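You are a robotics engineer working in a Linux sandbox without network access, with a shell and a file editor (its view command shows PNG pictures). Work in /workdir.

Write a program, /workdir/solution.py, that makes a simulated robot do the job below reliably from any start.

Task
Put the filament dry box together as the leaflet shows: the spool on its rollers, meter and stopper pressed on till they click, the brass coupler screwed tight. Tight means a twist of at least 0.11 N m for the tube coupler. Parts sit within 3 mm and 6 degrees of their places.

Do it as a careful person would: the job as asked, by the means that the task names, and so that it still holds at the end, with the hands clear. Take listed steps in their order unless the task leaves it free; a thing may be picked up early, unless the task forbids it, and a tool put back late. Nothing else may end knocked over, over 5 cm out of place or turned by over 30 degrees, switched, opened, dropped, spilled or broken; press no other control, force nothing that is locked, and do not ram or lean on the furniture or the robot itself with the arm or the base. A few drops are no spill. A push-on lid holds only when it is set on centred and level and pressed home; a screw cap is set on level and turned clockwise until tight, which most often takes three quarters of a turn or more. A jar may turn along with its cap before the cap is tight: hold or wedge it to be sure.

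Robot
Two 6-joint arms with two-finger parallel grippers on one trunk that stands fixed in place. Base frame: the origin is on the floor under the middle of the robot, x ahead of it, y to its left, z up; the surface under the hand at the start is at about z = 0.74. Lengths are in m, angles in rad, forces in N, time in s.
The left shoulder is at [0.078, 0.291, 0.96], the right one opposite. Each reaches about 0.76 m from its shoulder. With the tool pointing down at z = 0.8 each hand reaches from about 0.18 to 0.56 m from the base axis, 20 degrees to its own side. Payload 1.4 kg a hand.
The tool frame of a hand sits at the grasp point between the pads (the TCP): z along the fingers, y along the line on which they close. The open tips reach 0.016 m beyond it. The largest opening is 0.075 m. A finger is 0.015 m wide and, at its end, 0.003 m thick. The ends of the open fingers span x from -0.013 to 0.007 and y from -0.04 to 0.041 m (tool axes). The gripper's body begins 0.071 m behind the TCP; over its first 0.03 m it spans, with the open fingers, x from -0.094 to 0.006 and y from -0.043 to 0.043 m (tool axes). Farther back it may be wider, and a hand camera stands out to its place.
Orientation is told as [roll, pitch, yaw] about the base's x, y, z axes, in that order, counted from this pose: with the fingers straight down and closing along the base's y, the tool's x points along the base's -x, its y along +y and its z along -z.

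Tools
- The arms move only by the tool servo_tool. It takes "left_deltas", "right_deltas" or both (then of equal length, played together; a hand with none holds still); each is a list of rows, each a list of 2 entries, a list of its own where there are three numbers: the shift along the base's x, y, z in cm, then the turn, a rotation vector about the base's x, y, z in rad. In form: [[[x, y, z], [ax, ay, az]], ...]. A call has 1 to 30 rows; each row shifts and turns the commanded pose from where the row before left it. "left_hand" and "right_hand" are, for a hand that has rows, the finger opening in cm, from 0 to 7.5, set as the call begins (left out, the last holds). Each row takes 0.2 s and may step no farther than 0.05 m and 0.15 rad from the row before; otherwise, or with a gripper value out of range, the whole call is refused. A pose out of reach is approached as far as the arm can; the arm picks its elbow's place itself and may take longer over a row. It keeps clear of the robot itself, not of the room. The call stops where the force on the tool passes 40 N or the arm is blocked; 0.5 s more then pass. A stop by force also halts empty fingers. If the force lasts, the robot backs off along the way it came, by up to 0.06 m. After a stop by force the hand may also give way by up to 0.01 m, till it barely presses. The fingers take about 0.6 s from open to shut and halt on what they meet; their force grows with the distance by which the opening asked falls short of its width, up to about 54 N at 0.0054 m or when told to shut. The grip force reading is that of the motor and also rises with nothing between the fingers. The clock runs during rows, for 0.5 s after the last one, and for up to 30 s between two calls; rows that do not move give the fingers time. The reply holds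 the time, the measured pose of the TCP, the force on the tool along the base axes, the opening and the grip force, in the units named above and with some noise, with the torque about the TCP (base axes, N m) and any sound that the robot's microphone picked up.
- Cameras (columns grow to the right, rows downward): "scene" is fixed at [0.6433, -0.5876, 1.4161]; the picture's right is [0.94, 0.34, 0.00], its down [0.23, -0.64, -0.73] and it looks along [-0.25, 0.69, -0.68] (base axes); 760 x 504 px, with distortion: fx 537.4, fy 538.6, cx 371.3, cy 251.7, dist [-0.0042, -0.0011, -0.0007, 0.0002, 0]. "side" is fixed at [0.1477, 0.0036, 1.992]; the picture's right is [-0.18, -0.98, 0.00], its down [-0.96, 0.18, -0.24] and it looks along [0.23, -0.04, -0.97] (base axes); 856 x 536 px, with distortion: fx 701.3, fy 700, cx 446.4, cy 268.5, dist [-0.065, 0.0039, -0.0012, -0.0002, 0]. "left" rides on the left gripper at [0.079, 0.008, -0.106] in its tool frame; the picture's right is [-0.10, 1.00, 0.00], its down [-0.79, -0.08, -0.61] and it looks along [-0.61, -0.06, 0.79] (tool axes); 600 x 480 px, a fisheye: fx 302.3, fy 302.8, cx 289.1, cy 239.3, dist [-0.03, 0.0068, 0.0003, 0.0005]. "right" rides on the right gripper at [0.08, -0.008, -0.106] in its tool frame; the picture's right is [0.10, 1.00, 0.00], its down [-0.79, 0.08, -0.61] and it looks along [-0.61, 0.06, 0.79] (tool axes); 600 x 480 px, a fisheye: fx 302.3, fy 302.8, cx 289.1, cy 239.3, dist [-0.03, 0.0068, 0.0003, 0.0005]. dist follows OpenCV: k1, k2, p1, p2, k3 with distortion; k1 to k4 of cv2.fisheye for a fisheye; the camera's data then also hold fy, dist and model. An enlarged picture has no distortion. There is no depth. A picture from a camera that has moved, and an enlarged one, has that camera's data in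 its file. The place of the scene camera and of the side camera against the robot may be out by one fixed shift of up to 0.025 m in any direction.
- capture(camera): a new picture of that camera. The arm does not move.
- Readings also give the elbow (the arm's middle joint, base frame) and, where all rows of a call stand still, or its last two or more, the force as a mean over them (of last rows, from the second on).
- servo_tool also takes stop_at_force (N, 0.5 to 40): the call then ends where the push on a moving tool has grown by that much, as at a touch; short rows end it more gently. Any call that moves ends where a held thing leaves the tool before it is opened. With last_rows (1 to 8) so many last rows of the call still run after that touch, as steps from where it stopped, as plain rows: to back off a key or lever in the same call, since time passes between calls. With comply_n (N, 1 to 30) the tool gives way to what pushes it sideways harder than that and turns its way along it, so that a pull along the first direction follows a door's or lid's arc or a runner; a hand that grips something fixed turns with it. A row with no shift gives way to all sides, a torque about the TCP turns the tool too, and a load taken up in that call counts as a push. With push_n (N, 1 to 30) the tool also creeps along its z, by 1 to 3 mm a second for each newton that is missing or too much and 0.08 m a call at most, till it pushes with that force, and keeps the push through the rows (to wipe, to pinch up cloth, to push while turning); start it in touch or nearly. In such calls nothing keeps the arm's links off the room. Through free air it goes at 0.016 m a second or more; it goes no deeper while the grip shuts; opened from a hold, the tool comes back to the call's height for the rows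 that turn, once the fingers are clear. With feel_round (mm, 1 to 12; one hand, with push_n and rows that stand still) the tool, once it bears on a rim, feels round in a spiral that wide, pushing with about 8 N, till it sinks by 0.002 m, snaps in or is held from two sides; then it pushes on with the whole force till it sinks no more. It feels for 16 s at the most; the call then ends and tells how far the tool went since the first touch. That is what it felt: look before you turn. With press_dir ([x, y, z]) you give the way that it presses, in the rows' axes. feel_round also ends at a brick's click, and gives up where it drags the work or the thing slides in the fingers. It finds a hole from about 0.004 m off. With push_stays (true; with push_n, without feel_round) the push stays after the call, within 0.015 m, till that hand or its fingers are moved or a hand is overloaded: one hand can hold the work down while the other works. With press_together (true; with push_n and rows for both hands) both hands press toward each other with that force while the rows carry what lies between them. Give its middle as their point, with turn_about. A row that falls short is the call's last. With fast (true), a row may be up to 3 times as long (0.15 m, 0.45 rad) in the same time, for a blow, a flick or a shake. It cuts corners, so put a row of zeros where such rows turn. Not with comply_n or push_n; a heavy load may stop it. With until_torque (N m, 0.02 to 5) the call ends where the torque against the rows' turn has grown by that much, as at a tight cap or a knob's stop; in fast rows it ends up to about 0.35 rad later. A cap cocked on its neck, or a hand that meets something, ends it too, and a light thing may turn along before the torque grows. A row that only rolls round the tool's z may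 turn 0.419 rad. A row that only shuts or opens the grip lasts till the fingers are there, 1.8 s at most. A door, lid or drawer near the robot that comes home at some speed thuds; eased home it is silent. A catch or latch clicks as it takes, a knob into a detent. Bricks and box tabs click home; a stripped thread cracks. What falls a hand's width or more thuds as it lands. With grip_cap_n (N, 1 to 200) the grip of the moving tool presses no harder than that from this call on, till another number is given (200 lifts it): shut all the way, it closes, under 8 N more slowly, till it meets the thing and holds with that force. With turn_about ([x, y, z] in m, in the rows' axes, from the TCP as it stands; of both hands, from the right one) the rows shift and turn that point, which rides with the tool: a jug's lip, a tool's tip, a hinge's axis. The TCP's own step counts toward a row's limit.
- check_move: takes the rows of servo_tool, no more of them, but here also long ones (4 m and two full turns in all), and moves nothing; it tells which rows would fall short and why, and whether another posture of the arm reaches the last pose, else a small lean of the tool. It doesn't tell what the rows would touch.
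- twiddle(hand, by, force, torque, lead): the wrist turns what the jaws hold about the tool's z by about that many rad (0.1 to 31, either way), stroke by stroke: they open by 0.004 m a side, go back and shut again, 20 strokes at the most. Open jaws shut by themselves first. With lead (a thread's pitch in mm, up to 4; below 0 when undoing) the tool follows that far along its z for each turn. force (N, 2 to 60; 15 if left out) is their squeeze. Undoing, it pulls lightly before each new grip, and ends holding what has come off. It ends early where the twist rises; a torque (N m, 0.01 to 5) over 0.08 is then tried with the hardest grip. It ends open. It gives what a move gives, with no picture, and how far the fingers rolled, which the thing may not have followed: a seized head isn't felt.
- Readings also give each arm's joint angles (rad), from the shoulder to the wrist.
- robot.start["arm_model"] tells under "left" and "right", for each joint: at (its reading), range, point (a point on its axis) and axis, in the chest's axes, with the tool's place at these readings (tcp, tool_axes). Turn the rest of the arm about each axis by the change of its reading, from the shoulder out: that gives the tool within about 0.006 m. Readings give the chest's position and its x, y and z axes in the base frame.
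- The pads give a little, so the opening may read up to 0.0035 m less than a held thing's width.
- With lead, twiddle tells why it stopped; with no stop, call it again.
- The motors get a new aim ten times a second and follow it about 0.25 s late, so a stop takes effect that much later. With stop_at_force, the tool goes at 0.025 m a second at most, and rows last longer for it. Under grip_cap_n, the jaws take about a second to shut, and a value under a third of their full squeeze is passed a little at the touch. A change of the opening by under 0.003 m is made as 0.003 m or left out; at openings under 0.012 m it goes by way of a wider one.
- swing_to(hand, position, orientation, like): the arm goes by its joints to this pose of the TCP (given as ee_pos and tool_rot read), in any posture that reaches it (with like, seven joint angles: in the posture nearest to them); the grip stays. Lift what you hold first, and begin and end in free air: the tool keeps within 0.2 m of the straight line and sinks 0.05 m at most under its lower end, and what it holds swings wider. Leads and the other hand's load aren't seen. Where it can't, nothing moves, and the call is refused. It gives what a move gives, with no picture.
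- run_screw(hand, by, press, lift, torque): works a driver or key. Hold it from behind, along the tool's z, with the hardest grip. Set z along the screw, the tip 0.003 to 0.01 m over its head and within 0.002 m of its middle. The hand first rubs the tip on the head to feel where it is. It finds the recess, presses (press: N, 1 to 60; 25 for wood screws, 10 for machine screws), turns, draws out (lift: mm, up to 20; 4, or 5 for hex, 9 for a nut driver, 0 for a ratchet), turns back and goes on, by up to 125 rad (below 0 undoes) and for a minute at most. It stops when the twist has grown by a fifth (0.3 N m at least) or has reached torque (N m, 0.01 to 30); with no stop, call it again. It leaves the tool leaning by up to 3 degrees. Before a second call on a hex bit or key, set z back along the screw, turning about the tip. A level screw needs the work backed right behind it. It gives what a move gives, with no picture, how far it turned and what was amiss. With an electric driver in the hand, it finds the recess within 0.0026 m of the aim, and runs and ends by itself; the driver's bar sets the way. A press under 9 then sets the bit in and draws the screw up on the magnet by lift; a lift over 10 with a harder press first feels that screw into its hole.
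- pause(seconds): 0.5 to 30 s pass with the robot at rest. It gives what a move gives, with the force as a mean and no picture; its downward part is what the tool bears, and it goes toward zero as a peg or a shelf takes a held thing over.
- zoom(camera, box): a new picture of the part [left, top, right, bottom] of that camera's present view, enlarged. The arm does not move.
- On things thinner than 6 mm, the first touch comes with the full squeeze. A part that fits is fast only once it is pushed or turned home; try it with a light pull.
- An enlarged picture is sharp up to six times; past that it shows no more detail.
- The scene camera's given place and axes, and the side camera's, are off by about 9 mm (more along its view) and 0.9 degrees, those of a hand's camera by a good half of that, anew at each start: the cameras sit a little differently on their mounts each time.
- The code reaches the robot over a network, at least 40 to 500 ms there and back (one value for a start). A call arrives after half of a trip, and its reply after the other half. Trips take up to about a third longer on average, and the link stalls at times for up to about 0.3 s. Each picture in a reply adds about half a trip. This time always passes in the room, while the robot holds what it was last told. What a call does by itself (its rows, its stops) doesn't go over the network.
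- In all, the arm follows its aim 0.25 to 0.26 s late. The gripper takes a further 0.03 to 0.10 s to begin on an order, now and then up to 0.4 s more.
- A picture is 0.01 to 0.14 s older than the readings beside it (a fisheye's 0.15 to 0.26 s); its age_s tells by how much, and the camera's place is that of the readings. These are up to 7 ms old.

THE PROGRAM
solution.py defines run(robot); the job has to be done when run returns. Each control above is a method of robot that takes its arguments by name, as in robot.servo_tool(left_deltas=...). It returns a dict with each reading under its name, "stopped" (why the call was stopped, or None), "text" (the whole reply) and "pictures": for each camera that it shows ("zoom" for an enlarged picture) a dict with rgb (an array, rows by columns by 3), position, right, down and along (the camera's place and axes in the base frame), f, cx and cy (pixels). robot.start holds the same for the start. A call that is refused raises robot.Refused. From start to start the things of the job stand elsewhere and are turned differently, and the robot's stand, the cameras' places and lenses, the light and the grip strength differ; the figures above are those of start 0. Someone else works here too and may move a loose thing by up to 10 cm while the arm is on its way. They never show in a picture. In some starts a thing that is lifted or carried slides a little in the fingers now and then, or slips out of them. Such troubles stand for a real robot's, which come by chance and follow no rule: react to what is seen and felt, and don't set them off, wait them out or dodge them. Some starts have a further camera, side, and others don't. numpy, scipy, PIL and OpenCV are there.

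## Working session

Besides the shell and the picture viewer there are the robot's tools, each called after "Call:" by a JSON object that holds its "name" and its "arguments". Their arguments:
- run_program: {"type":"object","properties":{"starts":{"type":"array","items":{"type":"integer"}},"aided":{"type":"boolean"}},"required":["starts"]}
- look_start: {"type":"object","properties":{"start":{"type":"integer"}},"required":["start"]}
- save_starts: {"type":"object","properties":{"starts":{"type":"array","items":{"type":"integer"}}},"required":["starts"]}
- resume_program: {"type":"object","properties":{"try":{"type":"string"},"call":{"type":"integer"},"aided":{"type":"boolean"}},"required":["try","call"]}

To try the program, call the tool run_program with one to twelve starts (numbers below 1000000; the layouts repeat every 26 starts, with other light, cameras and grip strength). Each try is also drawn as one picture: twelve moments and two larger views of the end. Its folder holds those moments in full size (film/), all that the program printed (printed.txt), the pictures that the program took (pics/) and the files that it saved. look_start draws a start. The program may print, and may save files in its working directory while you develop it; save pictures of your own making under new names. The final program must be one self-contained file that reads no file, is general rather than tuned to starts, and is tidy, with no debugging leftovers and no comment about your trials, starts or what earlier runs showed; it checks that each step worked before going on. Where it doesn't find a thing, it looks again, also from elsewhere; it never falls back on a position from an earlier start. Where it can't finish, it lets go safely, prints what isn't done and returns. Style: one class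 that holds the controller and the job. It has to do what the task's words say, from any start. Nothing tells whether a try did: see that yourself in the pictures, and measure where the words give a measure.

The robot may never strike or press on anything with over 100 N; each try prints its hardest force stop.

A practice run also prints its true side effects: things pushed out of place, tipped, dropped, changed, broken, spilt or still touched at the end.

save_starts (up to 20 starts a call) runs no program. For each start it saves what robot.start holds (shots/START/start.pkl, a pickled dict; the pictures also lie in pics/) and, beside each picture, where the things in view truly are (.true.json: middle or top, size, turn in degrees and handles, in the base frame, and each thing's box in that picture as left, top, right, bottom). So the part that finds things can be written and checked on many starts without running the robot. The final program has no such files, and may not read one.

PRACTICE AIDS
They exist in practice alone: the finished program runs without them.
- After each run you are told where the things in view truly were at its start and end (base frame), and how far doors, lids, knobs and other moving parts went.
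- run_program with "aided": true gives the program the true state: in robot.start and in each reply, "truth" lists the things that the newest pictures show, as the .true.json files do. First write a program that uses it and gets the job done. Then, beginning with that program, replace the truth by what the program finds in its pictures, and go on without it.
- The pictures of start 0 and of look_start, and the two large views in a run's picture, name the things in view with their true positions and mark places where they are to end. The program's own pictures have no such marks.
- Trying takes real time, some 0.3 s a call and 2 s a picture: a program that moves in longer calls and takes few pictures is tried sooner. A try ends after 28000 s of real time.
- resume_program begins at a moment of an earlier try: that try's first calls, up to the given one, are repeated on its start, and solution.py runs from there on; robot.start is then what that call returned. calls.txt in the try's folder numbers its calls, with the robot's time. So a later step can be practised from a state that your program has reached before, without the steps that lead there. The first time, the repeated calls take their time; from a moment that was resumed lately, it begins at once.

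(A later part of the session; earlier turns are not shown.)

```bash
cd /workdir && cat src/j_job.py
```

```text
    # ------------------------------------------------------------ the job

    def free_seats(self, thing):
        """The part's carrier, and the poses of those seats on it that no other part has taken."""
        name, seats = SEATS[thing.kind.name]
        carrier = self.things[name]
        taken = [other.pose[:3, 3] for other in self.things.values() if other.kind is thing.kind and other.carrier and other is not thing]
        return carrier, [seat for seat in carrier.pose @ seats if all(length(seat[:3, 3] - place) > 0.02 for place in taken)]

    def misfit(self, thing):
        """How far a part is from the nearest of its free seats: aside, up or down, and turned."""
        poses = np.concatenate([seat @ thing.kind.turns for seat in self.free_seats(thing)[1]])
        centre = thing.kind.shape.centre
        offsets = carry_each(poses, centre[None])[:, 0] - carry(thing.pose, centre)
        angles = length(turn_of(poses @ inverse(thing.pose)))
        if len(thing.kind.turns) >= len(ROUND):
            angles = np.arccos(np.clip(poses[:, :3, 2] @ thing.pose[:3, 2], -1, 1))
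        misfits = np.c_[length(offsets[:, :2]), np.abs(offsets[:, 2]), angles]
        return misfits[(misfits / thing.kind.leeway).max(1).argmin()]

    def is_seated(self, thing):
        """Whether a part seems to be in a seat; one that was so before is given more leeway."""
        return (self.misfit(thing) < thing.kind.leeway * (2 if thing.carrier else 1)).all()

    def judge(self, arm, thing):
        """From a picture of a part and its carrier together: "seated", "amiss" or "unseen"."""
        carrier, view = self.free_seats(thing)[0], self.close_up(arm, thing, 0.045)
        self.track(carrier, view)
        if not self.refit(thing, view):
            return "unseen"
        if thing.name == "hood":
            self.orient(thing, [view])
        if not self.is_seated(thing):
            return "amiss"
        thing.carrier = carrier
        return "seated"

    def inspect(self, parts):
        """Judge some parts from above, from a second place those that don't seem seated, and note what is to be done.

        Where a bound part seems amiss, it is the carrier that is looked for anew.
        """
        carrier, verdicts = self.free_seats(parts[-1])[0], {}
        model = carrier.kind.shape
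        outline = carry(carrier.pose, block(*np.c_[model.low, model.high][:2], (model.high[2],)))
        for arm in self.nearest_first(carrier.pose):
            tops = [[*thing.pose[:2, 3], carry(thing.pose, thing.kind.shape.corners)[:, 2].max() + 0.005] for thing in parts]
            with contextlib.suppress(NoWay):
                self.choose(arm)
                self.vantage(arm, np.r_[tops, outline], np.ones(len(parts) + len(outline)), (0.2, 0.33))
                if self.track(carrier, self.close_up(arm, carrier)):
                    verdicts.update({thing.name: self.judge(arm, thing) for thing in parts})
            parts = [thing for thing in parts if verdicts.get(thing.name) != "seated"]
            if not parts:
                return
        for thing in parts:
            if verdicts.get(thing.name) == "unseen":
                self.lost.append(thing)
            elif not verdicts or is_bound(thing):
                self.lost.append(carrier)
            else:
                unseat(thing)

    def leave(self, arm, thing):
        """Take the hand off a part in its seat, and see how it lies."""
        self.release(arm)
        if self.judge(arm, thing) != "seated":
            self.inspect([thing])

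    def insert(self, arm, carrier, seat):
        """Put the held part into its seat."""
        thing, kind = arm.held, arm.held.kind
        seat = inverse(carrier.pose) @ self.pose_for(arm, [carrier.pose @ seat], "seat")
        self.travel(arm, joints_for(arm, self.over(arm, carrier.pose @ seat, kind.looks[0])))
        for height in kind.looks[1:]:
            self.compare(arm, carrier, seat)
            arm.engaged = True
            self.glide(arm, self.over(arm, carrier.pose @ seat, height), 0.007)
        aim = seat
        for misses in range(5):
            self.dip(arm, carrier, aim)
            self.lower(arm, carrier.pose @ aim)
            self.compare(arm, carrier, seat)
            if self.entered(thing):
                return
            if misses:
                aim = inverse(carrier.pose) @ shift(self.error_of_sight(arm, carrier.pose @ seat)) @ carrier.pose @ seat
            self.glide(arm, self.over(arm, carrier.pose @ aim, kind.looks[-1] + 0.003), 0.006)
        raise self.missing(carrier, f"doesn't take the {thing.name}")

    def error_of_sight(self, arm, seat):
        """How far along the line of sight a part is misjudged that rests on its seat's rim, by the height that it seems to have."""
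        ray = unit(arm.held.pose[:3, 3] - (true_tool(arm) @ arm.mount)[:3, 3])
        return ray * np.clip((self.height_over(arm, seat) - arm.held.kind.rim) * ray[2] / (ray[2] ** 2 + 0.05), -3.5 * MM, 3.5 * MM)

    def entered(self, thing):
        """Whether a held part is so far in its seat that it can't miss it."""
        return (self.misfit(thing) < np.maximum(thing.kind.leeway, [5 * MM, min(0.6 * thing.kind.rim, 6.5 * MM), 10 * DEG])).all()

    def best_poke(self, thing):
        """The arm and the pose of the shut hand, from a part's top, in which pressing on it bends the arm least."""
        tools, options = shift(top_of(thing)) @ POKES, []
        for arm in self.arms:
            costs = self.effort(arm, tools, np.zeros(len(tools)), self.obstacles(thing), 0.005)
            for k in np.flatnonzero(np.isfinite(costs)):
                joints = joints_for(arm, tools[k])
                aim = joints + self.give(arm, joints, TIPS, -Z * PRESSING[-1])
                cost = costs[k] + 40 * length(between(tools[k], true_tool(arm, aim))[:3]) + 20 * max(0, 0.05 - joint_room(aim))
                options.append(Record(arm=arm, poke=POKES[k], cost=cost))
        if not options:
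            raise NoWay(f"no hand gets at the {thing.name} to press it")
        return cheapest(options)

    def press(self, thing):
        """Press a seated part home with the shut fingertips."""
        best = self.best_poke(thing)
        arm = best.arm
        self.choose(arm)
        self.travel(arm, joints_for(arm, shift(top_of(thing)) @ best.poke @ shift(-Z * STANDOFF)), 0)
        if self.judge(arm, thing) != "seated":
            return self.inspect([thing])
        arm.engaged, touch = True, shift(top_of(thing)) @ best.poke
        self.glide(arm, shift(Z * 0.007) @ touch, 0.008)
        self.settle(arm, shift(Z * 0.006) @ touch, TIPS, (1.2 * MM, 2.5 * MM, 0.05), 4)
        self.glide(arm, shift(-Z * 0.002) @ touch, 0.003, fine=True, free=False)
        self.bear_down(arm)
        thing.fast = "snap" in self.heard
        arm.mishaps += [arm.joints] * (not thing.fast)
        self.leave(arm, thing)

    def stroke(self, arm):
        """The tool's poses, step by step, that turn the held coupler clockwise as far as there is room, also to draw back."""
        axis = shift(arm.held.pose[:3, 3])
        tools = axis @ spins(Z, -np.arange(0, 4, SCREW_STEP)) @ inverse(axis) @ true_tool(arm)
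        path, drawn_back = joints_for(arm, np.array([tools, tools @ shift(-Z * 0.8 * STANDOFF)]))
        free = np.minimum(joint_room(path), joint_room(drawn_back))[1:] > 0.02
        free &= np.abs(np.diff(path, axis=0)).max(1) < 2.5 * SCREW_STEP
        free[free] = arm_clearance(arm, path[1:][free], hand_balls(arm.width + SPARE / 2), self.obstacles()) > -0.003
        return tools[1:1 + np.append(free, False).argmin()]

    def screw(self, arm):
        """Turn the held coupler, bearing on it lightly, till it resists or the wrist is at its end; returns whether it is tight.

        It goes step by step where the twist is not known to be low, so that the box isn't turned along.
        An arm can bind in a long stroke, so the coupler counts as tight only if it resists a fresh grip at once.
        """
        thing, arm.load, twists = arm.held, -BEARING, []
        self.grip(arm, 0, grip_cap_n=HARD)
        tools, done, sunk = self.stroke(arm), 0, 0.0
        while done < len(tools):
            before, steps = true_tool(arm), 1 if done < 4 or max(twists[-2:]) > RISING else 5
            sunk = min(sunk, before[2, 3] - tools[0, 2, 3])
            path = joints_for(arm, shift(Z * sunk) @ tools[done:done + steps])
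            if joint_room(path).min() < 0:
                break
            self.drive(arm, path, free=False)
            done += steps
            thing.turned -= between(before, true_tool(arm))[5] / (2 * np.pi)
            twists.append(arm.torque[2])
            if any(len(twists) >= running and min(twists[-running:]) > twist for twist, running in RESISTING):
                return done <= AT_ONCE
        return False

    def advance(self, thing):
        """Make the next move toward a part's being home."""
        if thing.carrier and thing.name in PRESSED:
            return self.press(thing)
        if thing.name in SMALL and abs(thing.pose[2, 2]) < 0.7:
            self.study(thing)
        plan, self.heard = self.plan(thing), ""
        arm = plan.arm
        self.grasp(plan)
        if plan.carrier is self.board:
            self.lift(arm)
            return self.put_aside(arm, self.pose_for(arm, [self.board.pose @ plan.seat], "take"))
        if thing.carrier is None:
            self.lift(arm)
            self.insert(arm, plan.carrier, plan.seat)
        if thing.name == "coupler":
            thing.carrier = plan.carrier
            thing.fast = self.screw(arm)
        self.leave(arm, thing)
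        if thing.turned > MOST_TURNS and not thing.fast:
            unseat(thing)

    def free_hands(self):
        """Let go of a part that is in its seat; put any other aside, or else back where it was taken."""
        for arm in self.arms:
            thing = arm.held
            if thing is None:
                if arm.engaged:
                    self.release(arm)
            elif thing.carrier or self.entered(thing):
                self.leave(arm, thing)
            else:
                if arm.engaged:
                    self.lift(arm)
                with contextlib.suppress(NoWay):
                    self.put_aside(arm, self.pose_for(arm, self.places_aside(thing), "take"))
                if arm.held is not None:
                    self.put_aside(arm, self.grounded(thing, arm.origin @ arm.grasp))

    def clear_up(self):
        """Get the hands free and find what is lost."""
        self.free_hands()
        for name in dict.fromkeys(thing.name for thing in self.lost):
            thing = self.things[name]
            self.find(thing)
            self.lost = [other for other in self.lost if other is not thing]
            if name in PARTS and (self.misfit(thing)[:2] < 0.015).all():
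                self.inspect([thing])
            else:
                unseat(thing)

    @contextlib.contextmanager
    def trying(self):
        """Go on after a trouble, and remember the postures in which the hands had it."""
        try:
            yield
        except Trouble as trouble:
            print(f"Trying again: {trouble}.")
            for arm in self.arms:
                arm.mishaps += [arm.joints] * arm.engaged

    def install(self, thing):
        """Work on a part till it is home; a stroke that gets the coupler on doesn't count as an attempt."""
        attempts = 0
        while self.lost or not is_home(thing):
            if attempts == ATTEMPTS:
                raise Trouble(f"the {thing.name} could not be fitted")
            turned = thing.turned
            with self.trying():
                self.clear_up()
                if not self.lost and not is_home(thing):
                    self.advance(thing)
            attempts += thing.turned < turned + 0.04

    def assemble(self):
        """Find the kit and take the leaflet's steps in their order, checking the parts of each before they are covered."""
        for _ in range(3):
            with self.trying():
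                self.free_hands()
                self.survey()
                break
        else:
            raise Trouble("the kit was not found")
        for names in STEPS:
            parts = [self.things[name] for name in names]
            for _ in range(4):
                for thing in parts:
                    self.install(thing)
                with self.trying():
                    self.free_hands()
                    self.inspect(parts)
                    if not self.lost and all(map(is_home, parts)):
                        break
            if not all(map(is_home, parts)):
                raise Trouble("a part doesn't stay in its seat")

    def withdraw(self):
        """Leave nothing in the hands, and take them clear."""
        with contextlib.suppress(Trouble):
            self.free_hands()
        for arm in self.arms:
            with contextlib.suppress(Trouble):
                if arm.held is not None:
                    self.lower(arm, shift(Z * (TABLE - arm.held.pose[2, 3])) @ arm.held.pose)
                    self.release(arm)
            with contextlib.suppress(Trouble):
                self.park(arm)

    def run(self):
        try:
            self.assemble()
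        except Trouble as trouble:
            print(f"Giving up: {trouble}.")
        self.withdraw()
        undone = [name for name in PARTS if name not in self.things or not is_home(self.things[name])]
        print("Not done: " + ", ".join(undone) + "." if undone else "The dry box is put together.")


def run(robot):
    DryBoxJob(robot).run()
```

```bash
cd /workdir && cat src/e_kinds.py; cat src/c_models.py
```

```text
# ---------------------------------------------------------------- what is known of each kind of thing

def attitudes(tilts, yaws, axis=Y):
    """Ways to lie: each a tilt with the yaws that it may have, all in degrees."""
    return [(spin(axis * tilt * DEG), yaws) for tilt in tilts]


def filling(solid):
    """Balls (x, y, z, radius) that fill a box or drum."""
    radius = np.clip(solid.half.min() / 2, min(solid.half.min(), 5 * MM), 20 * MM)
    inner = solid.half - radius
    points = block(*(np.linspace(-half, half, int(np.ceil(half / radius / 0.9)) + 1) for half in inner))
    if solid.round:
        points[:, :2] *= np.minimum(1, inner[0] / np.maximum(length(points[:, :2]), 1e-9))[:, None]
    return np.c_[carry(solid.frame, points), np.full(len(points), radius)]


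def kind(name, paints, voxel, rests, solids):
    """paints: the colours it is searched by; voxel: the search's grain in mm; rests: how it may lie;
    solids: the room it takes up."""
    balls = np.concatenate([filling(solid) for solid in solids])
    return Record(name=name, shape=SHAPES[name], paints=paints, voxel=voxel * MM, rests=rests, solids=solids, balls=balls,
                  core=np.random.default_rng(0).choice(balls[:, :3], 30), size=length(SHAPES[name].high - SHAPES[name].low))


HALF_TURN, FULL_TURN, FLAT = range(0, 180, 15), range(0, 360, 15), attitudes([0], [0])
KINDS = {k.name: k for k in (
    kind("base", ["teal"], 10, attitudes([0], range(0, 180, 9)),
         [upright_box((-102, 102), (-48, 48), (0, 7)), upright_box((-95, 95), (31, 40), (0, 29)),
          upright_box((-95, 95), (-40, -31), (0, 29)), upright_box((62, 94), (-31, 31), (0, 24)),
          upright_box((-94, -62), (-31, 31), (0, 24))]),
    kind("loaded base", ["teal", "purple"], 10, attitudes([0], range(0, 180, 9)), [upright_box((-102, 102), (-48, 48), (0, 139))]),
    kind("hood", ["teal"], 10, attitudes([0], range(0, 360, 9)),
         [upright_box((-99, 99), (-44, 44), (0, 143)), upright_box((-22, 22), (-7, 7), (140, 167)),
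          upright_drum(24.3, (140, 149.3), (-62, 0)), upright_drum(5, (140, 151), (46, -22)),
          upright_drum(5, (140, 151), (76, 16))]),
    kind("leaflet", ["paper"], 10, attitudes([0], range(-40, 41, 4)),
         [box(pose(turn(Y * LEAFLET_SLANT), (0.078, 0, 0.127)), (0.005, 0.21, 0.15)), upright_box((60, 230), (-210, 210), (0, 100))]),
    kind("basket", ["paper"], 10, attitudes([0], range(0, 180, 9)),
         [upright_box((-149, 149), (-119, 119), (0, 63)), upright_box((-115, 115), (-80, 80), (0, 100))]),
    kind("board", ["lit grey", "pale"], 10, attitudes([0], range(0, 360, 3)),
         [upright_box((-285, 285), (-150, 150), (0, 6)), upright_box((147, 243), (-110, -42), (0, 8.5)),
          upright_box((147, 243), (-110, -101), (0, 18)), upright_box((147, 243), (-51, -42), (0, 18)),
          upright_box((156, 244), (50, 110), (0, 12)), upright_box((156, 172), (50, 110), (0, 21)),
          upright_box((228, 244), (50, 110), (0, 21)), upright_box((-600, -310), (-150, 150), (0, 48))]),
    kind("spool", ["purple", "lit card"], 7, attitudes([90], HALF_TURN) + attitudes([70, 52, 35], FULL_TURN) + FLAT,
         [upright_drum(60, (-22, 22))]),
    kind("cartridge", ["lit grey", "lit granule"], 4,
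         attitudes([0, 90], HALF_TURN) + attitudes([30, 62], FULL_TURN) + attitudes([90], HALF_TURN, X),
         [upright_box((-11, 11), (-25, 25), (-29, 29))]),
    kind("roller", ["lit white"], 4, attitudes([90], HALF_TURN) + FLAT,
         [upright_drum(8, (-36.5, 36.5)), upright_drum(10.5, (24, 29.6)), upright_drum(10.5, (-29.6, -24))]),
    kind("meter", ["black", "lit display"], 4, attitudes([0], range(0, 180, 20)), [upright_drum(20.5, (-8, 8))]),
    kind("stopper", ["red"], 4, FLAT + attitudes([90], range(0, 360, 30)), [upright_drum(8.5, (-7.7, 7.7))]),
    kind("coupler", ["lit brass", "blue"], 4, FLAT + attitudes([100], range(0, 360, 30)) + attitudes([180], [0]),
         [upright_drum(11, (-9, 3)), upright_drum(7, (0, 9))]),
)}

PAD = np.array([1, 0, 10.5]) * MM        # where the pads bear on a small thing, in the tool frame


def grips(*families):
    """Tool poses in a part's frame. Each family is (point between the pads in mm, closing axis, the fingers'
    direction, pitches about the closing axis in degrees, width in mm, cost)."""
    tools, widths, costs = [], [], []
    for point, closing, fingers, pitches, width, cost in families:
        upright = pose(np.c_[np.cross(closing, fingers), closing, fingers], np.array(point) * MM)
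        tools += [upright @ spin(Y * pitch * DEG) @ shift(-PAD) for pitch in pitches]
        widths += [width * MM] * len(pitches)
        costs += [cost] * len(pitches)
    return Record(tools=np.array(tools), widths=np.array(widths), costs=np.array(costs, float))


# Poses of the shut hand that put the lowest edge of its fingertips on the origin, from above.
TIPS = np.array([0.6, 0, 16]) * MM
POKES = np.array([spin(Z * yaw * DEG) @ spin(Y * (180 + pitch) * DEG) @ shift(X * np.sign(pitch) * 4 * MM - TIPS)
                  for yaw in range(0, 360, 15) for pitch in range(-45, 36, 10)])


def pinches(level, closing, pitches, width):
    """Families of grips on a round part from above. The fingertips reach down to a level of the part, in mm,
    and stay clear of the table if it lies on its side."""
    families = []
    for pitch in pitches:
        cos, sin = np.cos(pitch * DEG), np.sin(pitch * DEG)
        back = np.sign(sin) * max(0, 5.5 * abs(sin) + 6 * abs(cos) + 2.7 - width / 2)
        families.append((np.cross(closing, Z) * back + Z * (level + 5.5 * cos + 5 * abs(sin)), closing, -Z, [pitch], width, 0))
    return families


def pick_ups(width, height):
    """Families of further grips that only serve to take a small drum that lies on its side or upside down."""
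    return ([((1.5, 0, 0), side * Y, -X, range(-50, 51, 10), width, 0.3) for side in (-1, 1)]
            + [((1.5, 0, 0), side * Z, -X, [0], height, 0.3) for side in (-1, 1)]
            + [(point * [-1, 1, -1], Y, Z, *rest) for point, _, _, *rest in pinches(-3, Y, (-50, -40, 20, 30), width)])


def handling(name, squeeze, weight, rim, looks, leeway, turns, stands, grips):
    """squeeze and weight in N; rim: the height over its seat at which a part that is off centre lands, and looks: those
    at which it is lined up, in mm; leeway: how far aside, up (mm) and turned (degrees) it may seem when it is seated;
    turns: its symmetries; stands: the attitudes in which it may be put aside."""
    vars(KINDS[name]).update(squeeze=squeeze, weight=weight, rim=rim * MM, looks=np.array(looks) * MM,
                             leeway=np.multiply(leeway, [MM, MM, DEG]), turns=np.array(turns), stands=stands, grips=grips)


def yawed(step, span=180, attitude=np.eye(4)):
    return [each @ attitude for each in spins(Z, np.arange(0, span, step) * DEG)]


ON_SIDE, ROUND = spin(Y * np.pi / 2), yawed(10, 360)
ROUND_BOTH_WAYS = ROUND + yawed(10, 360, spin(X * np.pi))
ANY_WAY_DOWN = [np.eye(4)] + yawed(90, 360, ON_SIDE) + yawed(180, 360, spin(X * 110 * DEG))      # the last drop on their side
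SLIGHT, STEEP = range(-40, 41, 10), range(-70, 71, 10)
handling("roller", 20, 0.2, 17.5, (36, 24), (4, 4, 6), ROUND_BOTH_WAYS, yawed(45, 180, ON_SIDE),
         grips(*[((1, 0, z), Y, -X, STEEP, 16, abs(z) / 40) for z in (-10, 0, 10)],
               ((9.5, 0, 0), Z, -X, [0], 59.2, 3)))      # by its end faces, above the pins
handling("cartridge", 20, 0.4, 16.5, (35, 23), (4, 5, 6), [np.eye(4)] + [spin(axis * np.pi) for axis in (X, Y, Z)],
         yawed(45) + yawed(45, 180, ON_SIDE),
         grips(*[((0, 0, z), X, -Z, STEEP, 22, cost) for z, cost in ((12, 0), (19, 0.3))],
               *[((0, 0, z), Y, -Z, STEEP, 50, cost) for z, cost in ((12, 0.15), (19, 0.45))],
               ((0, 0, 0), Y, -X, SLIGHT, 50, 0.3)))
handling("spool", 30, 3.0, 4.5, (40, 26, 11), (2.8, 3.5, 3.5), ROUND_BOTH_WAYS, yawed(30, 180, ON_SIDE),
         grips(*[((r, 0, 0), Z, -X, range(-45, 46, 15), 44, cost) for r, cost in ((33, 0), (45, 0.5))],
               *[((36.5, side * aside, 14), side * X, -Z, [pitch], 47.5, 2)      # by the hub's hole and the rim
                 for side in (-1, 1) for pitch, aside in ((-40, -4), (-30, -1), (-20, 2), (-10, 4), (0, 6))]))
handling("hood", 30, 2.5, 21.5, (146, 136, 75, 40, 28), (4, 4, 2.5), [np.eye(4)], yawed(45, 360),
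         grips(*[((0, 0, 153), axis * s, -Z, range(-50, 51, 5), width, cost)
                 for axis, width, cost in ((X, 44, 0), (Y, 14, 1)) for s in (-1, 1)]))
handling("meter", 25, 0.2, 6.3, (25, 13), (4, 3.8, 5), [np.eye(4)], yawed(60, 360),
         grips(*[family for each in ROUND for family in pinches(0.5, each[:3, 0], SLIGHT, 41)]))
handling("stopper", 25, 0.05, 8.2, (27, 15), (4, 4.5, 10), ROUND, ANY_WAY_DOWN,
         grips(*pinches(-2.7, Y, STEEP, 17), *pick_ups(17, 15.4)))
handling("coupler", 20, 0.2, 9, (28, 16), (4, 7, 10), ROUND, ANY_WAY_DOWN,
         grips(*pinches(-4.5, Y, STEEP, 21.6), *pick_ups(21.6, 18)))


def seats(*places, attitude=np.eye(4)):
    return [shift(np.array(place) * MM) @ attitude for place in places]


# Where each kind of part belongs: the thing that carries it, and its poses in that thing's frame.
SEATS = {
    "roller": ("base", seats((-36, 0, 22), (36, 0, 22), attitude=spin(X * np.pi / 2))),
    "cartridge": ("base", seats((-78, 0, 36.5), (78, 0, 36.5))),
    "spool": ("base", seats((0, 0, 79), attitude=spin(X * np.pi / 2))),
    "hood": ("base", seats((0, 0, 7.5)) + seats((0, 0, 7.5), attitude=spin(Z * np.pi))),
    "stopper": ("hood", seats((46, -22, 150))),
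    "meter": ("hood", seats((-62, 0, 151))),
    "coupler": ("hood", seats((76, 16, 152))),
}

PARTS = ("roller 1", "roller 2", "cartridge 1", "cartridge 2", "spool", "hood", "stopper", "meter", "coupler")
SEARCH_ORDER = ("leaflet", "spool", "basket", "meter", "stopper", "coupler", *PARTS[:4], "board")
STEPS = (PARTS[:4], PARTS[2:5], PARTS[5:])      # parts that are checked together
PRESSED = ("stopper", "meter")
SMALL = ("stopper", "coupler")
FASTENED = (*PRESSED, "coupler")
PRESSING = (9, 15, 21, 26, 31, 35, 39)    # N
SCREW_STEP = 2.8 * DEG
RISING = 0.14                             # N m, the most twist that the joints' friction shows by itself
RESISTING = ((0.33, 1), (0.27, 2), (0.2, 8))      # twists that end a stroke when they are read so many steps running
AT_ONCE = 12                              # steps within which a tight coupler resists
MOST_TURNS = 7                            # a coupler that turns on for longer has not caught its thread
HARD, BEARING = 50, 4.5                   # N, the grip and the push while screwing

FURNITURE = [upright_box((-1000, 2000), (-2000, 2000), (0, 740)), *BODY]
UNSEEN = [upright_box((150, 1000), (-1000, 1000), (700, 920)), upright_box((590, 1000), (-1000, 1000), (700, 1020))]
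WORK_AREA = np.array([[0.16, -0.72], [0.76, 0.46]])

# ---------------------------------------------------------------- the kit and the gripper (mm)

def base_solids():
    solids = [("teal", slab(102, 48, 6, (0, 7)))]
    for s in (-1, 1):
        for x0, x1, c0, c1 in ((-95, -39.4, 2, 1.5), (-32.6, 32.6, 1.5, 1.5), (39.4, 95, 1.5, 2)):
            solids.append(("teal", np.r_[block((x0, x1), (s * 31, s * 40), (1, 25)),
                                         block((x0 + c0, x1 - c1), (s * 31, s * 38), (28.8,))]))
        solids += [("teal", block((-95, 95), (s * 31, s * 40), (1, 19))),
                   ("teal", block((-95, 95), (s * 38, s * 40), (1, 24.9))),
                   ("teal", block((s * 62, s * 65.5), (-31, 31), (1, 23.7))),
                   ("teal", block((s * 90.5, s * 94), (-31, 31), (1, 23.7)))]
        solids += [("teal", block((e * 62, e * 94), (s * 26.5, s * 31), (1, 23.7))) for e in (-1, 1)]
    return solids


def hood_shape():
    solids = [("teal", slab(99, 44, 4, (140.3, 143))),
              ("teal", np.r_[slab(21.8, 6.8, 2, (142, 165)), slab(20.3, 5.3, 1, (166.8,))]),
              ("white", lathe([(4.9, 143), (4.9, 150.2), (3.9, 151.2)], (46, -22), 20)),
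              ("brass", lathe([(5, 143), (5, 150), (4, 151)], (76, 16), 20))]
    ring = lathe([(20.8, 142), (20.8, 149.3), (24.3, 142), (24.3, 149.3)], (-62, 0), 24).reshape(4, 24, 3)
    solids += [("teal", np.r_[ring[:, k - 1], ring[:, k]]) for k in range(24)]
    for s in (-1, 1):
        solids += [("teal", block((-98.6, 98.6), (s * 41.2, s * 44), (0, 6))),
                   ("teal", block((s * 96.3, s * 98.7), (-43.9, 43.9), (0, 6)))]
    return shape(*solids)


def both_ends(*solids):
    return [(paint, points * [1, 1, s]) for paint, points in solids for s in (-1, 1)]


def basket_shape():
    rim = [slab(145 - inset, 115 - inset, 20 - inset, (0,)) for inset in (0, 4.5)]
    order = np.argsort(np.arctan2(rim[0][:, 1], rim[0][:, 0]))
    outer, inner = rim[0][order], rim[1][order]
    walls = [np.array([outer[k - 1], outer[k], inner[k - 1], inner[k]]) for k in range(len(order))]
    return shape(*[("paper", np.r_[wall, wall + Z * 60]) for wall in walls])


SPOOL = [("purple", lathe([(53.7, -19.5), (53.7, 19.5)], sides=48)),
         *both_ends(("card", lathe([(60, 19.5), (60, 22)], sides=48)), ("black", lathe([(16, 0), (16, 22.05)], sides=24)))]
CARTRIDGE = [("grey", np.r_[slab(11, 25, 2, (-27.8, 27.8)), slab(9.8, 23.8, 1, (-29, 29))]),
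             ("granule", block((-11.05, 11.05), (-21.4, 21.4), (-22.1, 22.1))),
             ("granule", block((-7.25, 7.25), (-25.05, 25.05), (-22.1, 22.1)))]
LEAFLET_SLANT = 30 * DEG
SHAPES = {
    "leaflet": shape(("paper", carry(spin(Y * LEAFLET_SLANT), block((0, 3), (-210, 210), (1, 297))))),
    "basket": basket_shape(),
    "board": shape(("pale", slab(285, 150, 8, (0, 6))), ("grey", block((147, 243), (-110, -42), (5, 8.5))),
                   *[("grey", np.r_[block((156, 244), (50, 110), (5, 9)), block(end, (50, 110), (21,))])
                     for end in ((156, 159), (241, 244))]),
    "base": shape(*base_solids()),
    "loaded base": shape(*base_solids(), *[(paint, points[:, [0, 2, 1]] + Z * 79) for paint, points in SPOOL],
                         *[(paint, points + [x, 0, 36.5]) for paint, points in CARTRIDGE for x in (-78, 78)]),
    "hood": hood_shape(),
    "roller": shape(("white", lathe([(8, -25), (8, 25)], sides=24)),
                    *both_ends(("white", lathe([(8, 24), (10.5, 26.5), (10.5, 29.6)], sides=24)),
                               ("any", lathe([(2.3, 27), (2.3, 36.5)], sides=16)))),
    "spool": shape(*SPOOL),
    "cartridge": shape(*CARTRIDGE),
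    "meter": shape(("black", lathe([(20.35, -8), (20.35, 7), (19.35, 8)])),
                   ("display", block((-15.1, 15.1), (-8.75, 8.75), (0, 8.05)))),
    "stopper": shape(("red", lathe([(8.5, -7.7), (8.5, 6.2), (7, 7.7)])), ("any", lathe([(5.2, -7.75), (5.2, 0)], sides=24))),
    "coupler": shape(("brass", lathe([(10.7, -9), (10.7, 3)])), ("blue", lathe([(6, 3), (6, 7.5)])),
                     ("blue", lathe([(7, 7), (7, 9)])), ("any", lathe([(2, 8), (2, 9.02)], sides=24))),
}
FINGER_SECTIONS = ((16, -4.1, 5.3, -0.3, 2), (14.5, -5.5, 6.5, -0.35, 2.5), (-13, -30, 6.8, 0.66, 7.5),
                   (-53.7, -66.1, 6.6, 3.25, 24.8))      # z, back x, front x, inner y, outer y
PALM = shape(("finger", block((-96, 9), (-70, 70), (-85, -50))), ("finger", lathe([(30, -200), (30, -80)], (-44, 0), 12)))
STAND = shape(("finger", block((-100, 162), (-420, 420), (790, 857))))


@functools.lru_cache
def fingers_shape(opening):
    half = opening / 2 / MM
    solids = []
    for s in (-1, 1):
        cuts = [block((back, front), (s * (half + inner), s * (half + outer)), (z,))
                for z, back, front, inner, outer in FINGER_SECTIONS]
        solids += [("finger", np.concatenate(cuts[:3])), ("finger", np.concatenate(cuts[2:]))]
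    return shape(*solids)
```

```bash
cd /workdir && cat src/h_survey.py
```

```text
    def others(self, thing):
        """The shapes and poses of all things but one."""
        return [(other.kind.shape, other.pose) for other in self.things.values() if other is not thing]

    def move(self, thing, motion):
        """Note that a thing has moved, and so the parts that sit on it."""
        for each in self.things.values():
            if each is thing or rides_on(each, thing):
                each.pose = nudged(np.eye(4), between(np.eye(4), motion @ each.pose))

    def shift_to(self, thing, frame):
        """Note a new pose of a thing. A seated hood takes the base along."""
        if thing.name == "hood" and thing.carrier:
            self.move(thing.carrier, footprint(frame) @ inverse(footprint(thing.pose)))
        self.move(thing, frame @ inverse(thing.pose))

    def close_up(self, arm, thing, margin=0.012):
        model = thing.kind.shape
        return self.look_at(arm, carry(thing.pose, model.centre), 0.42 * length(model.high - model.low) + margin)

    def best_fit(self, thing, view, start, likely, possible, steps, reach, enough):
        """Fit a thing's shape to a view. While its support is not enough, it is also tried from some steps away,
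        and such a fit is taken if it explains clearly more of the picture.

        likely and possible are the errors of the pose to start from, each as six columns of small motions.
        """
        attempt = functools.partial(fit, thing.kind.shape, views=[view], count=int(400 + 5000 * thing.kind.size), others=self.others(thing))
        best = attempt(start, spread=likely @ likely.T, reaches=[each for each in (6, 4, 3, 2, 1, 0.7, 0.5) if each <= reach])
        to_beat = 1.15 * best.explained + 0.006
        for step in steps:
            if best.support < enough and best.seen > GLIMPSE:
                other = attempt(nudged(start, step), spread=possible @ possible.T, reaches=(reach + 4, 4, 2, 1, 0.7, 0.5))
                merit = other.explained / (1 + 1.5 * length(between(start, other.pose)[3:]))
                if merit > to_beat and other.seen > GLIMPSE:
                    best, to_beat = other, merit
        return best

    def refit(self, thing, view, spread=(0.003, 0.04), least=SURE):
        """Refine a thing's pose from one view; returns False if the view shows that it is not there."""
        start, likely, possible = thing.pose, np.repeat(spread, 3), np.repeat((0.005, min(0.1, 0.006 / thing.kind.size)), 3)
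        if is_level(thing):
            start = standing(top_of(thing), heading(start)) @ shift(-Z * thing.kind.shape.high[2])
            likely[3:5] = possible[3:5] = OFF_LEVEL
        steps = np.c_[1.6 * ring(8), self.random.normal(size=(8, 4)) * [0.4, 1, 1, 1]] * possible
        found = self.best_fit(thing, view, start, np.diag(likely), np.diag(possible), steps, 6, CLEAR)
        if found.support >= least:
            self.shift_to(thing, found.pose)
        return found.support >= least or found.seen <= GLIMPSE

    def track(self, carrier, view):
        """Refit a thing that should have stayed in its place and may be largely hidden."""
        return self.refit(carrier, view, (0.002, 0.01), 0.7 * SURE)

    # ------------------------------------------------------------ finding things

    def viewpoints(self, arm, points, distances, count=2500):
        """Random free postures in which the hand's camera looks down at one of the points, with the camera's poses."""
        draw = self.random.uniform
        targets = points[self.random.integers(len(points), size=count)]
        bearing = np.arctan2(targets[:, 1] - arm.foot[1, 3], targets[:, 0] - arm.foot[0, 3])
        tools = (spins(Z, bearing) @ spins(Y, draw(-0.8, 0.3, count)) @ spins(X, draw(-0.4, 0.4, count))
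                 @ spins(Z, draw(-1.9, 1.9, count)) @ spin(Y * np.pi))
        rays = sight_lines(arm.lens, draw((0.3, 0.15), (0.7, 0.4), (count, 2)) * arm.size) * draw(*distances, (count, 1))
        tools[:, :3, 3] = targets - (tools[:, :3, :3] @ carry(arm.mount, rays)[..., None])[..., 0]
        joints = joints_for(arm, tools)
        good = (joint_room(joints) > 0.07) & (joints[:, 2] > 0.85) & (tools[:, 2, 3] > 0.83)
        good[good] = arm_clearance(arm, joints[good], self.balls_of(arm, OPEN), self.obstacles()) > PADDING
        return joints[good], tools[good] @ arm.mount

    def sight_quality(self, arm, cameras, points):
        """For each camera pose, how well it shows each point: 0 if hidden, 1 from straight above at 0.3 m."""
        pixels = np.clip(project(arm.lens, carry_each(np.linalg.inv(cameras), points)), 0, arm.size - 1).astype(int)
        solids = [solid for solid in self.obstacles() if all(solid is not space for space in self.unseen)]
        offsets = cameras[:, None, :3, 3] - points
        steep = unit(offsets)[..., 2]
        return (arm.sight[pixels[..., 1], pixels[..., 0]] * in_sight(cameras[:, None, :3, 3], points, solids)
                * (steep > 0.6) * steep * 0.3 / length(offsets))

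    def vantage(self, arm, spots, wanted, distances, bonus=None):
        """Go where the hand's camera best shows the wanted spots; returns how much each is wanted after that."""
        joints, cameras = self.viewpoints(arm, spots[wanted > 0.3 * np.median(wanted)], distances)
        quality = self.sight_quality(arm, cameras, spots)
        gain = quality @ wanted
        gain = gain / max(gain.max(initial=0), 1e-9) - 0.1 * np.abs(joints - arm.joints).max(1)
        for best in np.argsort(-gain - (bonus(joints, cameras) if bonus else 0))[:5]:
            with contextlib.suppress(NoWay):
                self.travel(arm, joints[best], OPEN)
                return wanted * (1 - 0.6 * np.minimum(quality[best], 1))
        raise NoWay(f"no place for the {arm.name} hand to look from")

    def survey(self):
        """Look over the table with both hands, learn the arms' errors from the base, and find the things.

        Parts that are not found for sure are noted as lost.
        """
        spots, wanted = spots_in(np.array([[0.19, -0.55], [0.7, 0.41]]), 0.05), 1.0
        for arm in self.arms[::-1]:
            self.choose(arm)
            arm.sight = cv2.erode(open_sight(self.picture(arm)), np.ones((25, 25)), borderValue=0)
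            own_side, own_fingers, support = np.where(spots[:, 1] * arm.side > -0.17, 1, 0.05), [], 0
            for step in range(12):
                known = [s.joints for s in self.sightings if s.arm is arm]
                if len(known) >= 6 and step >= 7:
                    break
                bonus = functools.partial(self.new_look_at_base, arm, known) if len(known) < 6 else None
                wanted = self.vantage(arm, spots, wanted * own_side, (0.33, 0.47), bonus) / own_side
                if step < 2 or step < 5 and support < CLEAR:
                    own_fingers.append(self.look_at(arm, true_tool(arm)[:3, 3], 0.05))
                    support = self.sight_fingers(arm, own_fingers)
                self.views.append(self.picture(arm))
                self.sight_base(self.views[-1])
            self.park(arm)
            self.views = [self.posed(view) for view in self.views]
            sure = self.identify("hood")
        doubtful = ["hood"] * (not sure) + [name for name in SEARCH_ORDER if not self.identify(name) and name in PARTS]
        if "base" not in self.things or "board" not in self.things:
            raise Trouble("the base and its board were not found")
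        self.board, self.unseen = self.things.pop("board"), []
        self.lost = [self.things.setdefault(name, new_thing(name, shift(-Z) @ self.board.pose)) for name in doubtful]

    def new_look_at_base(self, arm, known, joints, cameras):
        """What it is worth to see the base from postures unlike the known ones."""
        base = self.things.get("base")
        outline = carry(base.pose if base else standing([0.46, -0.04, BOARD]), block((-0.1, 0.1), (-0.05, 0.05), (0.031,)))
        novelty = np.min([length((joints - q) * [2, 1, 1, 1, 2, 0.6]) for q in known] + [np.full(len(joints), 1.5)], 0)
        return self.sight_quality(arm, cameras, outline).all(1) * (0.3 + 0.5 * novelty)

    def identify(self, name):
        """Take the best candidate in the survey's views for a thing; returns whether it is a good one."""
        kind = KINDS[name.split()[0]]
        self.things.pop(name, None)
        found = candidates(kind, self.views, WORK_AREA, [TABLE + 0.003 * (kind.size < LARGE)], self.things.values())
        if found:
            self.things[name] = new_thing(name, found[0].pose)
            self.orient(self.things[name], self.views)
        return bool(found) and found[0].score > 0.7 * LIKELY

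    def orient(self, thing, views):
        """Tell how a part lies that looks much the same in several ways."""
        if thing.name not in ("hood", *FASTENED) or thing.carrier and thing.name != "hood":
            return
        views = best_views(views, carry(thing.pose, thing.kind.core), self.others(thing), 5)
        attempt = functools.partial(fit, thing.kind.shape, views=views, spread=np.repeat([0.002, 0.002 / thing.kind.size], 3),
                                    reaches=(5, 3, 2, 1), count=int(150 + 4000 * thing.kind.size), others=self.others(thing))
        if thing.name in SMALL:
            rests = [standing(thing.pose[:3, 3], yaw * DEG) @ tilt for tilt, yaws in thing.kind.rests for yaw in yaws]
            best = max(map(attempt, rests), key=lambda found: found.explained)
            if best.explained > 1.1 * attempt(thing.pose).explained + 0.004:
                thing.pose = best.pose
        if thing.name == "stopper":
            thing.pose = thing.pose @ spin(X * np.pi * is_upside_down(thing.pose, views))
        elif thing.name == "meter":
            thing.pose = thing.pose @ spin(Z * np.pi * reads_upside_down(thing.pose, views))
        elif thing.name == "hood" and not any(other.carrier is thing for other in self.things.values()):
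            if attempt(thing.pose @ spin(Z * np.pi)).explained > 1.06 * attempt(thing.pose).explained:
                thing.pose = thing.pose @ spin(Z * np.pi)

    def examine(self, arm, thing):
        """Have a close look at a loose part; returns whether it lies the way that it was thought to."""
        view, before = self.close_up(arm, thing, 0.02), thing.pose
        if not self.refit(thing, view, (0.004, 0.08)):
            raise self.missing(thing)
        self.orient(thing, [view])
        return length(between(before, thing.pose)[3:]) < 30 * DEG

    def study(self, thing):
        """Look along a small part that lies on its side, to tell its ends apart."""
        def end_on(_, cameras):
            shown = self.sight_quality(arm, cameras, spots).all(1)
            return 3 * shown * np.abs(unit(cameras[:, :3, 3] - thing.pose[:3, 3]) @ thing.pose[:3, 2])

        spots = thing.pose[:3, 3] + block((-0.02, 0.02), (-0.02, 0.02), (0.014,))
        for arm in self.nearest_first(thing.pose):
            with contextlib.suppress(NoWay):
                self.choose(arm)
                self.vantage(arm, spots, np.ones(len(spots)), (0.16, 0.28), end_on)
                return self.examine(arm, thing)

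    def find(self, thing):
        """Look for a thing that isn't where it was. A base is known by what is on it."""
        hood, spool = self.things["hood"], self.things["spool"]
        if thing.name != "base":
            self.search_for(thing, thing.kind)
        elif length(hood.pose[:2, 3] - thing.pose[:2, 3]) < 0.04:
            beneath = inverse(footprint(hood.pose)) @ footprint(thing.pose)
            self.search_for(hood, hood.kind)
            self.move(thing, footprint(hood.pose) @ beneath @ inverse(footprint(thing.pose)))
        else:
            self.search_for(thing, KINDS["loaded base"] if spool.carrier else thing.kind)

    def search_for(self, thing, kind):
        """Look for a thing of some appearance: round its last place first, then all over the table."""
        place, views = thing.pose[:3, 3], []
        rest = [other for other in self.things.values() if other is not thing and not rides_on(other, thing)]
        for radius, count in ((0.14, 4), (0.24, 4), (1, 10)):
            area = np.clip([place[:2] - radius, place[:2] + radius], *WORK_AREA)
            spots = spots_in(area, min(radius / 4, 0.05))
            wanted = 1 / (0.5 + length(spots[:, :2] - place[:2]) / radius)
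            self.unseen = [upright_box(*area.T / MM, (700, (BOARD + min(kind.size, 0.175)) / MM))]
            tops = [carry(other.pose, other.kind.shape.corners)[:, 2].max() for other in rest
                    if other.kind.name != "leaflet" and length(other.pose[:2, 3] - place[:2]) < radius + other.kind.size / 2]
            for arm in self.nearest_first(thing.pose)[:1 if radius < 0.2 else 2]:
                self.choose(arm)
                for _ in range(count if radius < 0.2 else count // 2):
                    wanted = self.vantage(arm, spots, wanted, (0.22, 0.33) if radius < 0.2 else (0.3, 0.45))
                    views.append(self.picture(arm))
            for top in (0, max(tops, default=0))[:1 if thing.name == "base" else 2]:
                levels = np.arange(TABLE + 0.003, max(top + 0.005, BOARD), 2.5 * kind.voxel)
                found = candidates(kind, views, area, levels, rest)
                if found and found[0].score > (LIKELY if radius < 1 else 0.7 * LIKELY):
                    keeps_way = thing.name == "base" or thing.name == "hood" and thing.carrier is not None
                    turned_round = keeps_way and found[0].pose[:3, 0] @ thing.pose[:3, 0] < 0
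                    self.shift_to(thing, found[0].pose @ spin(Z * np.pi * turned_round))
                    self.orient(thing, views)
                    self.unseen = []
                    return
        raise Trouble(f"the {thing.name} was not found")

    def sight_base(self, view):
        """Use a view of the base, where it shows well, to refine the calibration."""
        base, arm = self.things.get("base"), view.arm
        guesses = [base.pose] if base else []
        if not any(s.arm is arm for s in self.sightings):
            guesses += [g.pose for g in distinct(search(KINDS["base"], [view], WORK_AREA, [BOARD]), 0.04, 0.3)[:3]]
        fits = [fit(SHAPES["base"], guess, [view], [0.03] * 3 + [0.1] * 3, (25, 15, 8, 4, 2, 1, 1)) for guess in guesses]
        found = max(fits, key=lambda f: f.support, default=None)
        if found is None or found.support < 0.42 or found.seen < 0.2:
            return found
        if base is None:
            base = self.things["base"] = new_thing("base", found.pose)
        if found.pose[:3, 0] @ base.pose[:3, 0] < 0:
            found.pose = found.pose @ spin(Z * np.pi)
        self.sightings.append(Record(arm=arm, joints=view.joints, from_camera=inverse(view.pose) @ found.pose))
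        errors, base.pose = calibrate(self.arms, self.sightings, base.pose)
        for each, values in zip(self.arms, errors):
            each.errors = values
        return found
```

```bash
cd /workdir && cat src/f_search.py; grep -l "slipped out" runs/*/log.txt runs/*/printed.txt 2>/dev/null | sed 's/\/[a-z]*.txt//' | sort -u | tr '\n' ' '; echo; grep -h "slipped out" runs/*/log.txt | sort | uniq -c
```

```text
# ---------------------------------------------------------------- searching by colour

WOOD_COLOURED = ("lit granule", "lit card")
LARGE = 0.35        # things of this size lie flat on the table
HOLE_SHADE = 0.8    # the middle of the stopper's open end is darker than this share of its rim


def spots_in(area, spacing):
    return block(*(np.arange(low, high, spacing) for low, high in area.T), (BOARD + 0.014,))


def open_sight(view):
    """Which pixels of a view are covered neither by the hand nor by the rim of the lens."""
    if "open" not in view.cache:
        height, width = view.rgb.shape[:2]
        grid = np.stack(np.meshgrid(np.arange(3, width, 6), np.arange(3, height, 6)), -1)
        rays = sight_lines(view.lens, grid.reshape(-1, 2))
        free = (rays[:, 2] > np.cos(58 * DEG)) & ~hidden(view.pose[:3, 3], carry(view.pose, rays), view.blockers)
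        free = cv2.erode(free.reshape(grid.shape[:2]).astype(np.uint8), np.ones((3, 3)))
        view.cache["open"] = cv2.resize(free, (width, height), interpolation=cv2.INTER_NEAREST).astype(np.float32)
    return view.cache["open"]


def depth_map(view, others):
    """Distance from the camera to the (shape, pose) pairs, for each pixel of a view."""
    height, width = view.rgb.shape[:2]
    grid = np.stack(np.meshgrid(np.arange(2, width, 4), np.arange(2, height, 4)), -1)
    depths = first_hits(view.pose[:3, 3], sight_lines(view.lens, grid.reshape(-1, 2)) @ view.pose[:3, :3].T, others)
    depths = np.minimum(depths, 9).reshape(grid.shape[:2]).astype(np.float32)
    return cv2.resize(cv2.erode(depths, np.ones((2, 2))), (width, height), interpolation=cv2.INTER_NEAREST)


def colour_volumes(views, paints, axes):
    """For each paint and each voxel of a grid, the share of the views in which the voxel shows that paint."""
    points = np.stack(np.meshgrid(*axes, indexing="ij"), -1).reshape(len(axes[0]), -1, 3).astype(np.float32)
    votes = np.zeros((*points.shape[:2], len(paints)), np.float32)
    weights = np.full((*points.shape[:2], 1), 5, np.float32)
    for view in views:
        local = carry(inverse(view.pose).astype(np.float32), points)
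        tones = np.log(blurred(view, 1.0) + 4) - view.tone
        layers = [likeness(tones, PAINT_NAMES.index(paint)) for paint in paints] + [open_sight(view) * view.cache.get("depth", 9)]
        layers = cv2.remap(np.dstack(layers).astype(np.float32), project(view.lens, local).astype(np.float32), None, cv2.INTER_NEAREST)
        distances = length(local)[..., None]
        weight = (distances < layers[..., -1:]) * (local[..., 2:] > 0.02) / (0.04 + distances ** 2)
        votes += weight * layers[..., :-1]
        weights += weight
    return np.ascontiguousarray((votes / weights).reshape(*map(len, axes), -1).transpose(3, 2, 0, 1))


@functools.lru_cache
def templates(name, rest):
    """For each paint of a resting thing, points about it with the share of the views from above that show them so."""
    kind, tilt = KINDS[name], KINDS[name].rests[rest][0]
    corners = carry(tilt, kind.shape.corners)
    low, high = corners.min(0), corners.max(0)
    points = np.random.default_rng(0).uniform(low - kind.voxel * (X + Y) * 2.5, high + kind.voxel * (2.5 - Z), (6000, 3))
    seen = []
    for k in range(14):
        eye = (low + high) / 2 + turn(Z * k * 2.4) @ turn(Y * 0.23 * np.sqrt(k)) @ Z * 0.4
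        local = carry(inverse(tilt), np.r_[[eye], points])
        seen.append(cast(kind.shape, local[0], unit(local[1:] - local[0]))[1])
    seen, result = np.array(seen), []
    for paint in kind.paints:
        shares = np.mean(seen == PAINT_NAMES.index(paint.split()[-1]), 0, np.float32)
        unlike = (shares < 0.3 * shares.max()) & (np.mean(seen < 0, 0) < (0.35 if paint in WOOD_COLOURED else 2))
        chosen = np.r_[np.flatnonzero(shares >= 0.65 * shares.max())[:50], np.flatnonzero(unlike)[:80]]
        result.append((points[chosen] - Z * low[2], shares[chosen]))
    return shift(-Z * low[2]) @ tilt, result


def concordance(volume, cells, shares, size):
    """For each place of a template in a volume, how well the two agree: 1 if fully, 0 if not at all."""
    total, squares, products = np.zeros((3, *size), np.float32)
    for (i, j, k), share in zip(cells, shares - shares.mean()):
        window = volume[k, i:i + size[0], j:j + size[1]]
        total += window
        squares += window * window
        products += share * window
    return 2 * products / (squares - 2 * shares.mean() * total + shares @ shares + 1e-3)


def search(kind, views, area, levels):
    """Likely poses of a kind of thing that rests at one of the levels, the best first."""
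    rests = [templates(kind.name, rest) for rest in range(len(kind.rests))]
    every = np.concatenate([points for _, paints in rests for points, _ in paints])
    pad = int(length(every[:, :2]).max() / kind.voxel) + 1
    axes = [np.arange(low - pad * kind.voxel, high + pad * kind.voxel, kind.voxel) for low, high in area.T]
    axes.append(np.arange(min(levels), max(levels) + every[:, 2].max() + kind.voxel, kind.voxel))
    volumes = colour_volumes(views, kind.paints, axes)
    size, found = np.array(volumes.shape[2:]) - 2 * pad, []
    for number, ((_, yaws), (rest, paints)) in enumerate(zip(kind.rests, rests)):
        for yaw, level in itertools.product(yaws, levels):
            frame, scores = standing(Z * level, yaw * DEG), -0.12 * (number > 0) - 0.05 * (level > levels[0])
            for volume, (points, shares) in zip(volumes, paints):
                cells = np.round((carry(frame, points) - Z * axes[2][0]) / kind.voxel).astype(int) + [pad, pad, 0]
                scores = scores + concordance(volume, cells, shares, size) / len(paints)
            peaks = np.argwhere((scores == cv2.dilate(scores, np.ones((7, 7)))) & (scores > 0.15))
            found += [Record(score=scores[i, j], pose=shift([axes[0][i + pad], axes[1][j + pad], 0]) @ frame @ rest)
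                      for i, j in peaks]
    return sorted(found, key=lambda guess: -guess.score)


def distinct(guesses, apart, turned=np.pi):
    """The guesses without those that lie as near to a better one as the given distance and angle."""
    kept = []
    for guess in guesses[:1500]:
        if not any(length(guess.pose[:3, 3] - other.pose[:3, 3]) < apart
                   and np.trace(guess.pose[:3, :3].T @ other.pose[:3, :3]) >= 1 + 2 * np.cos(turned) - 1e-6 for other in kept):
            kept.append(guess)
            if len(kept) == 30:
                break
    return kept


def best_views(views, points, others, count):
    """The views that show most of some points, from nearby and from different sides."""
    usable = []
    for view in views:
        eye, shown = view.pose[:3, 3], points[in_picture(view, points, 8)]
        share = np.sum(~hidden(eye, shown, [*view.blockers, *others])) / len(points)
        if share > 0.2:
            usable.append(Record(view=view, direction=unit(eye - points.mean(0)), merit=share / length(eye - points.mean(0))))
    chosen = []
    while usable and len(chosen) < count:
        best = usable.pop(int(np.argmax([each.merit for each in usable])))
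        chosen.append(best.view)
        for each in usable:
            each.merit *= min(1, 0.5 + length(each.direction - best.direction))
    return chosen


def candidates(kind, views, area, levels, things, tries=16):
    """Poses of a kind of thing whose colours and edges the views show where no known thing is, the best first."""
    others = [(thing.kind.shape, thing.pose) for thing in things]
    solids = [solid for thing in things for solid in placed(thing.kind.solids, thing.pose)]
    for view in views:
        view.cache["depth"] = depth_map(view, others)
    guesses = search(kind, views, area, levels)[:1500]
    if guesses:
        cores = carry_each(np.array([guess.pose for guess in guesses]), kind.core)
        guesses = list(itertools.compress(guesses, clearance(cores, np.zeros(cores.shape[1]), solids) > -0.008))
    grain, found = kind.voxel / MM, []
    spread = np.array([2 * kind.voxel] * 3 + [0.12] * 3)
    if kind.size > LARGE:
        spread[2:5] = 0.001, 0.002, 0.002
    for guess in distinct(guesses, 4 * kind.voxel, 28 * DEG)[:tries]:
        if guess.score > 0.55 * guesses[0].score:
            chosen = best_views(views, carry(guess.pose, kind.core), others, 4)
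            result = fit(kind.shape, guess.pose, chosen, spread,
                         (2.5 * grain, 1.6 * grain, grain, 3, 2.5), 160, others=others)
            result.score = result.support + 0.5 * guess.score
            found.append(result)
    return sorted(found, key=lambda result: -result.score)


def is_upside_down(stopper, views):
    """Whether views show the stopper's hole at the end that a pose has as its top."""
    ends = [np.c_[radius * ring(24), np.full(24, end * 7.7)] * MM for end in (1, -1) for radius in (2.5, 6.7)]
    evidence = 0
    for view in views:
        top, top_rim, bottom, bottom_rim = brightness(view, stopper, ends)
        eye = carry(inverse(stopper), view.pose[:3, 3])
        facing = np.sign(eye[2]) * max(abs(unit(eye)[2]) - 0.3, 0) / length(eye) ** 2
        evidence += facing * (HOLE_SHADE - (top / top_rim if eye[2] > 0 else bottom / bottom_rim))
    return evidence > 0


def reads_upside_down(meter, views):
    """Whether views show the blank corner of the meter's display opposite to where a pose has it."""
    corner = block(np.linspace(-11, -4, 8), np.linspace(-6, -2.5, 4), (8,)) * MM
    blank, written = sum((brightness(view, meter, [corner, corner * [-1, -1, 1]]) for view in views), np.zeros(2))
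    return blank < written
runs/014_start22 runs/021_start22 runs/022_start12 runs/026_start7 runs/029_start19 runs/029_start24 runs/030_start19 runs/030_start20 runs/030_start5 runs/031_start46 runs/032_start32 runs/032_start49 runs/033_start29 runs/034_start47 runs/034_start55 
      3 Trying again: the cartridge 1 slipped out of the fingers.
      6 Trying again: the coupler slipped out of the fingers.
      3 Trying again: the hood slipped out of the fingers.
      1 Trying again: the meter slipped out of the fingers.
      2 Trying again: the roller 1 slipped out of the fingers.
      1 Trying again: the roller 2 slipped out of the fingers.
      5 Trying again: the stopper slipped out of the fingers.
```

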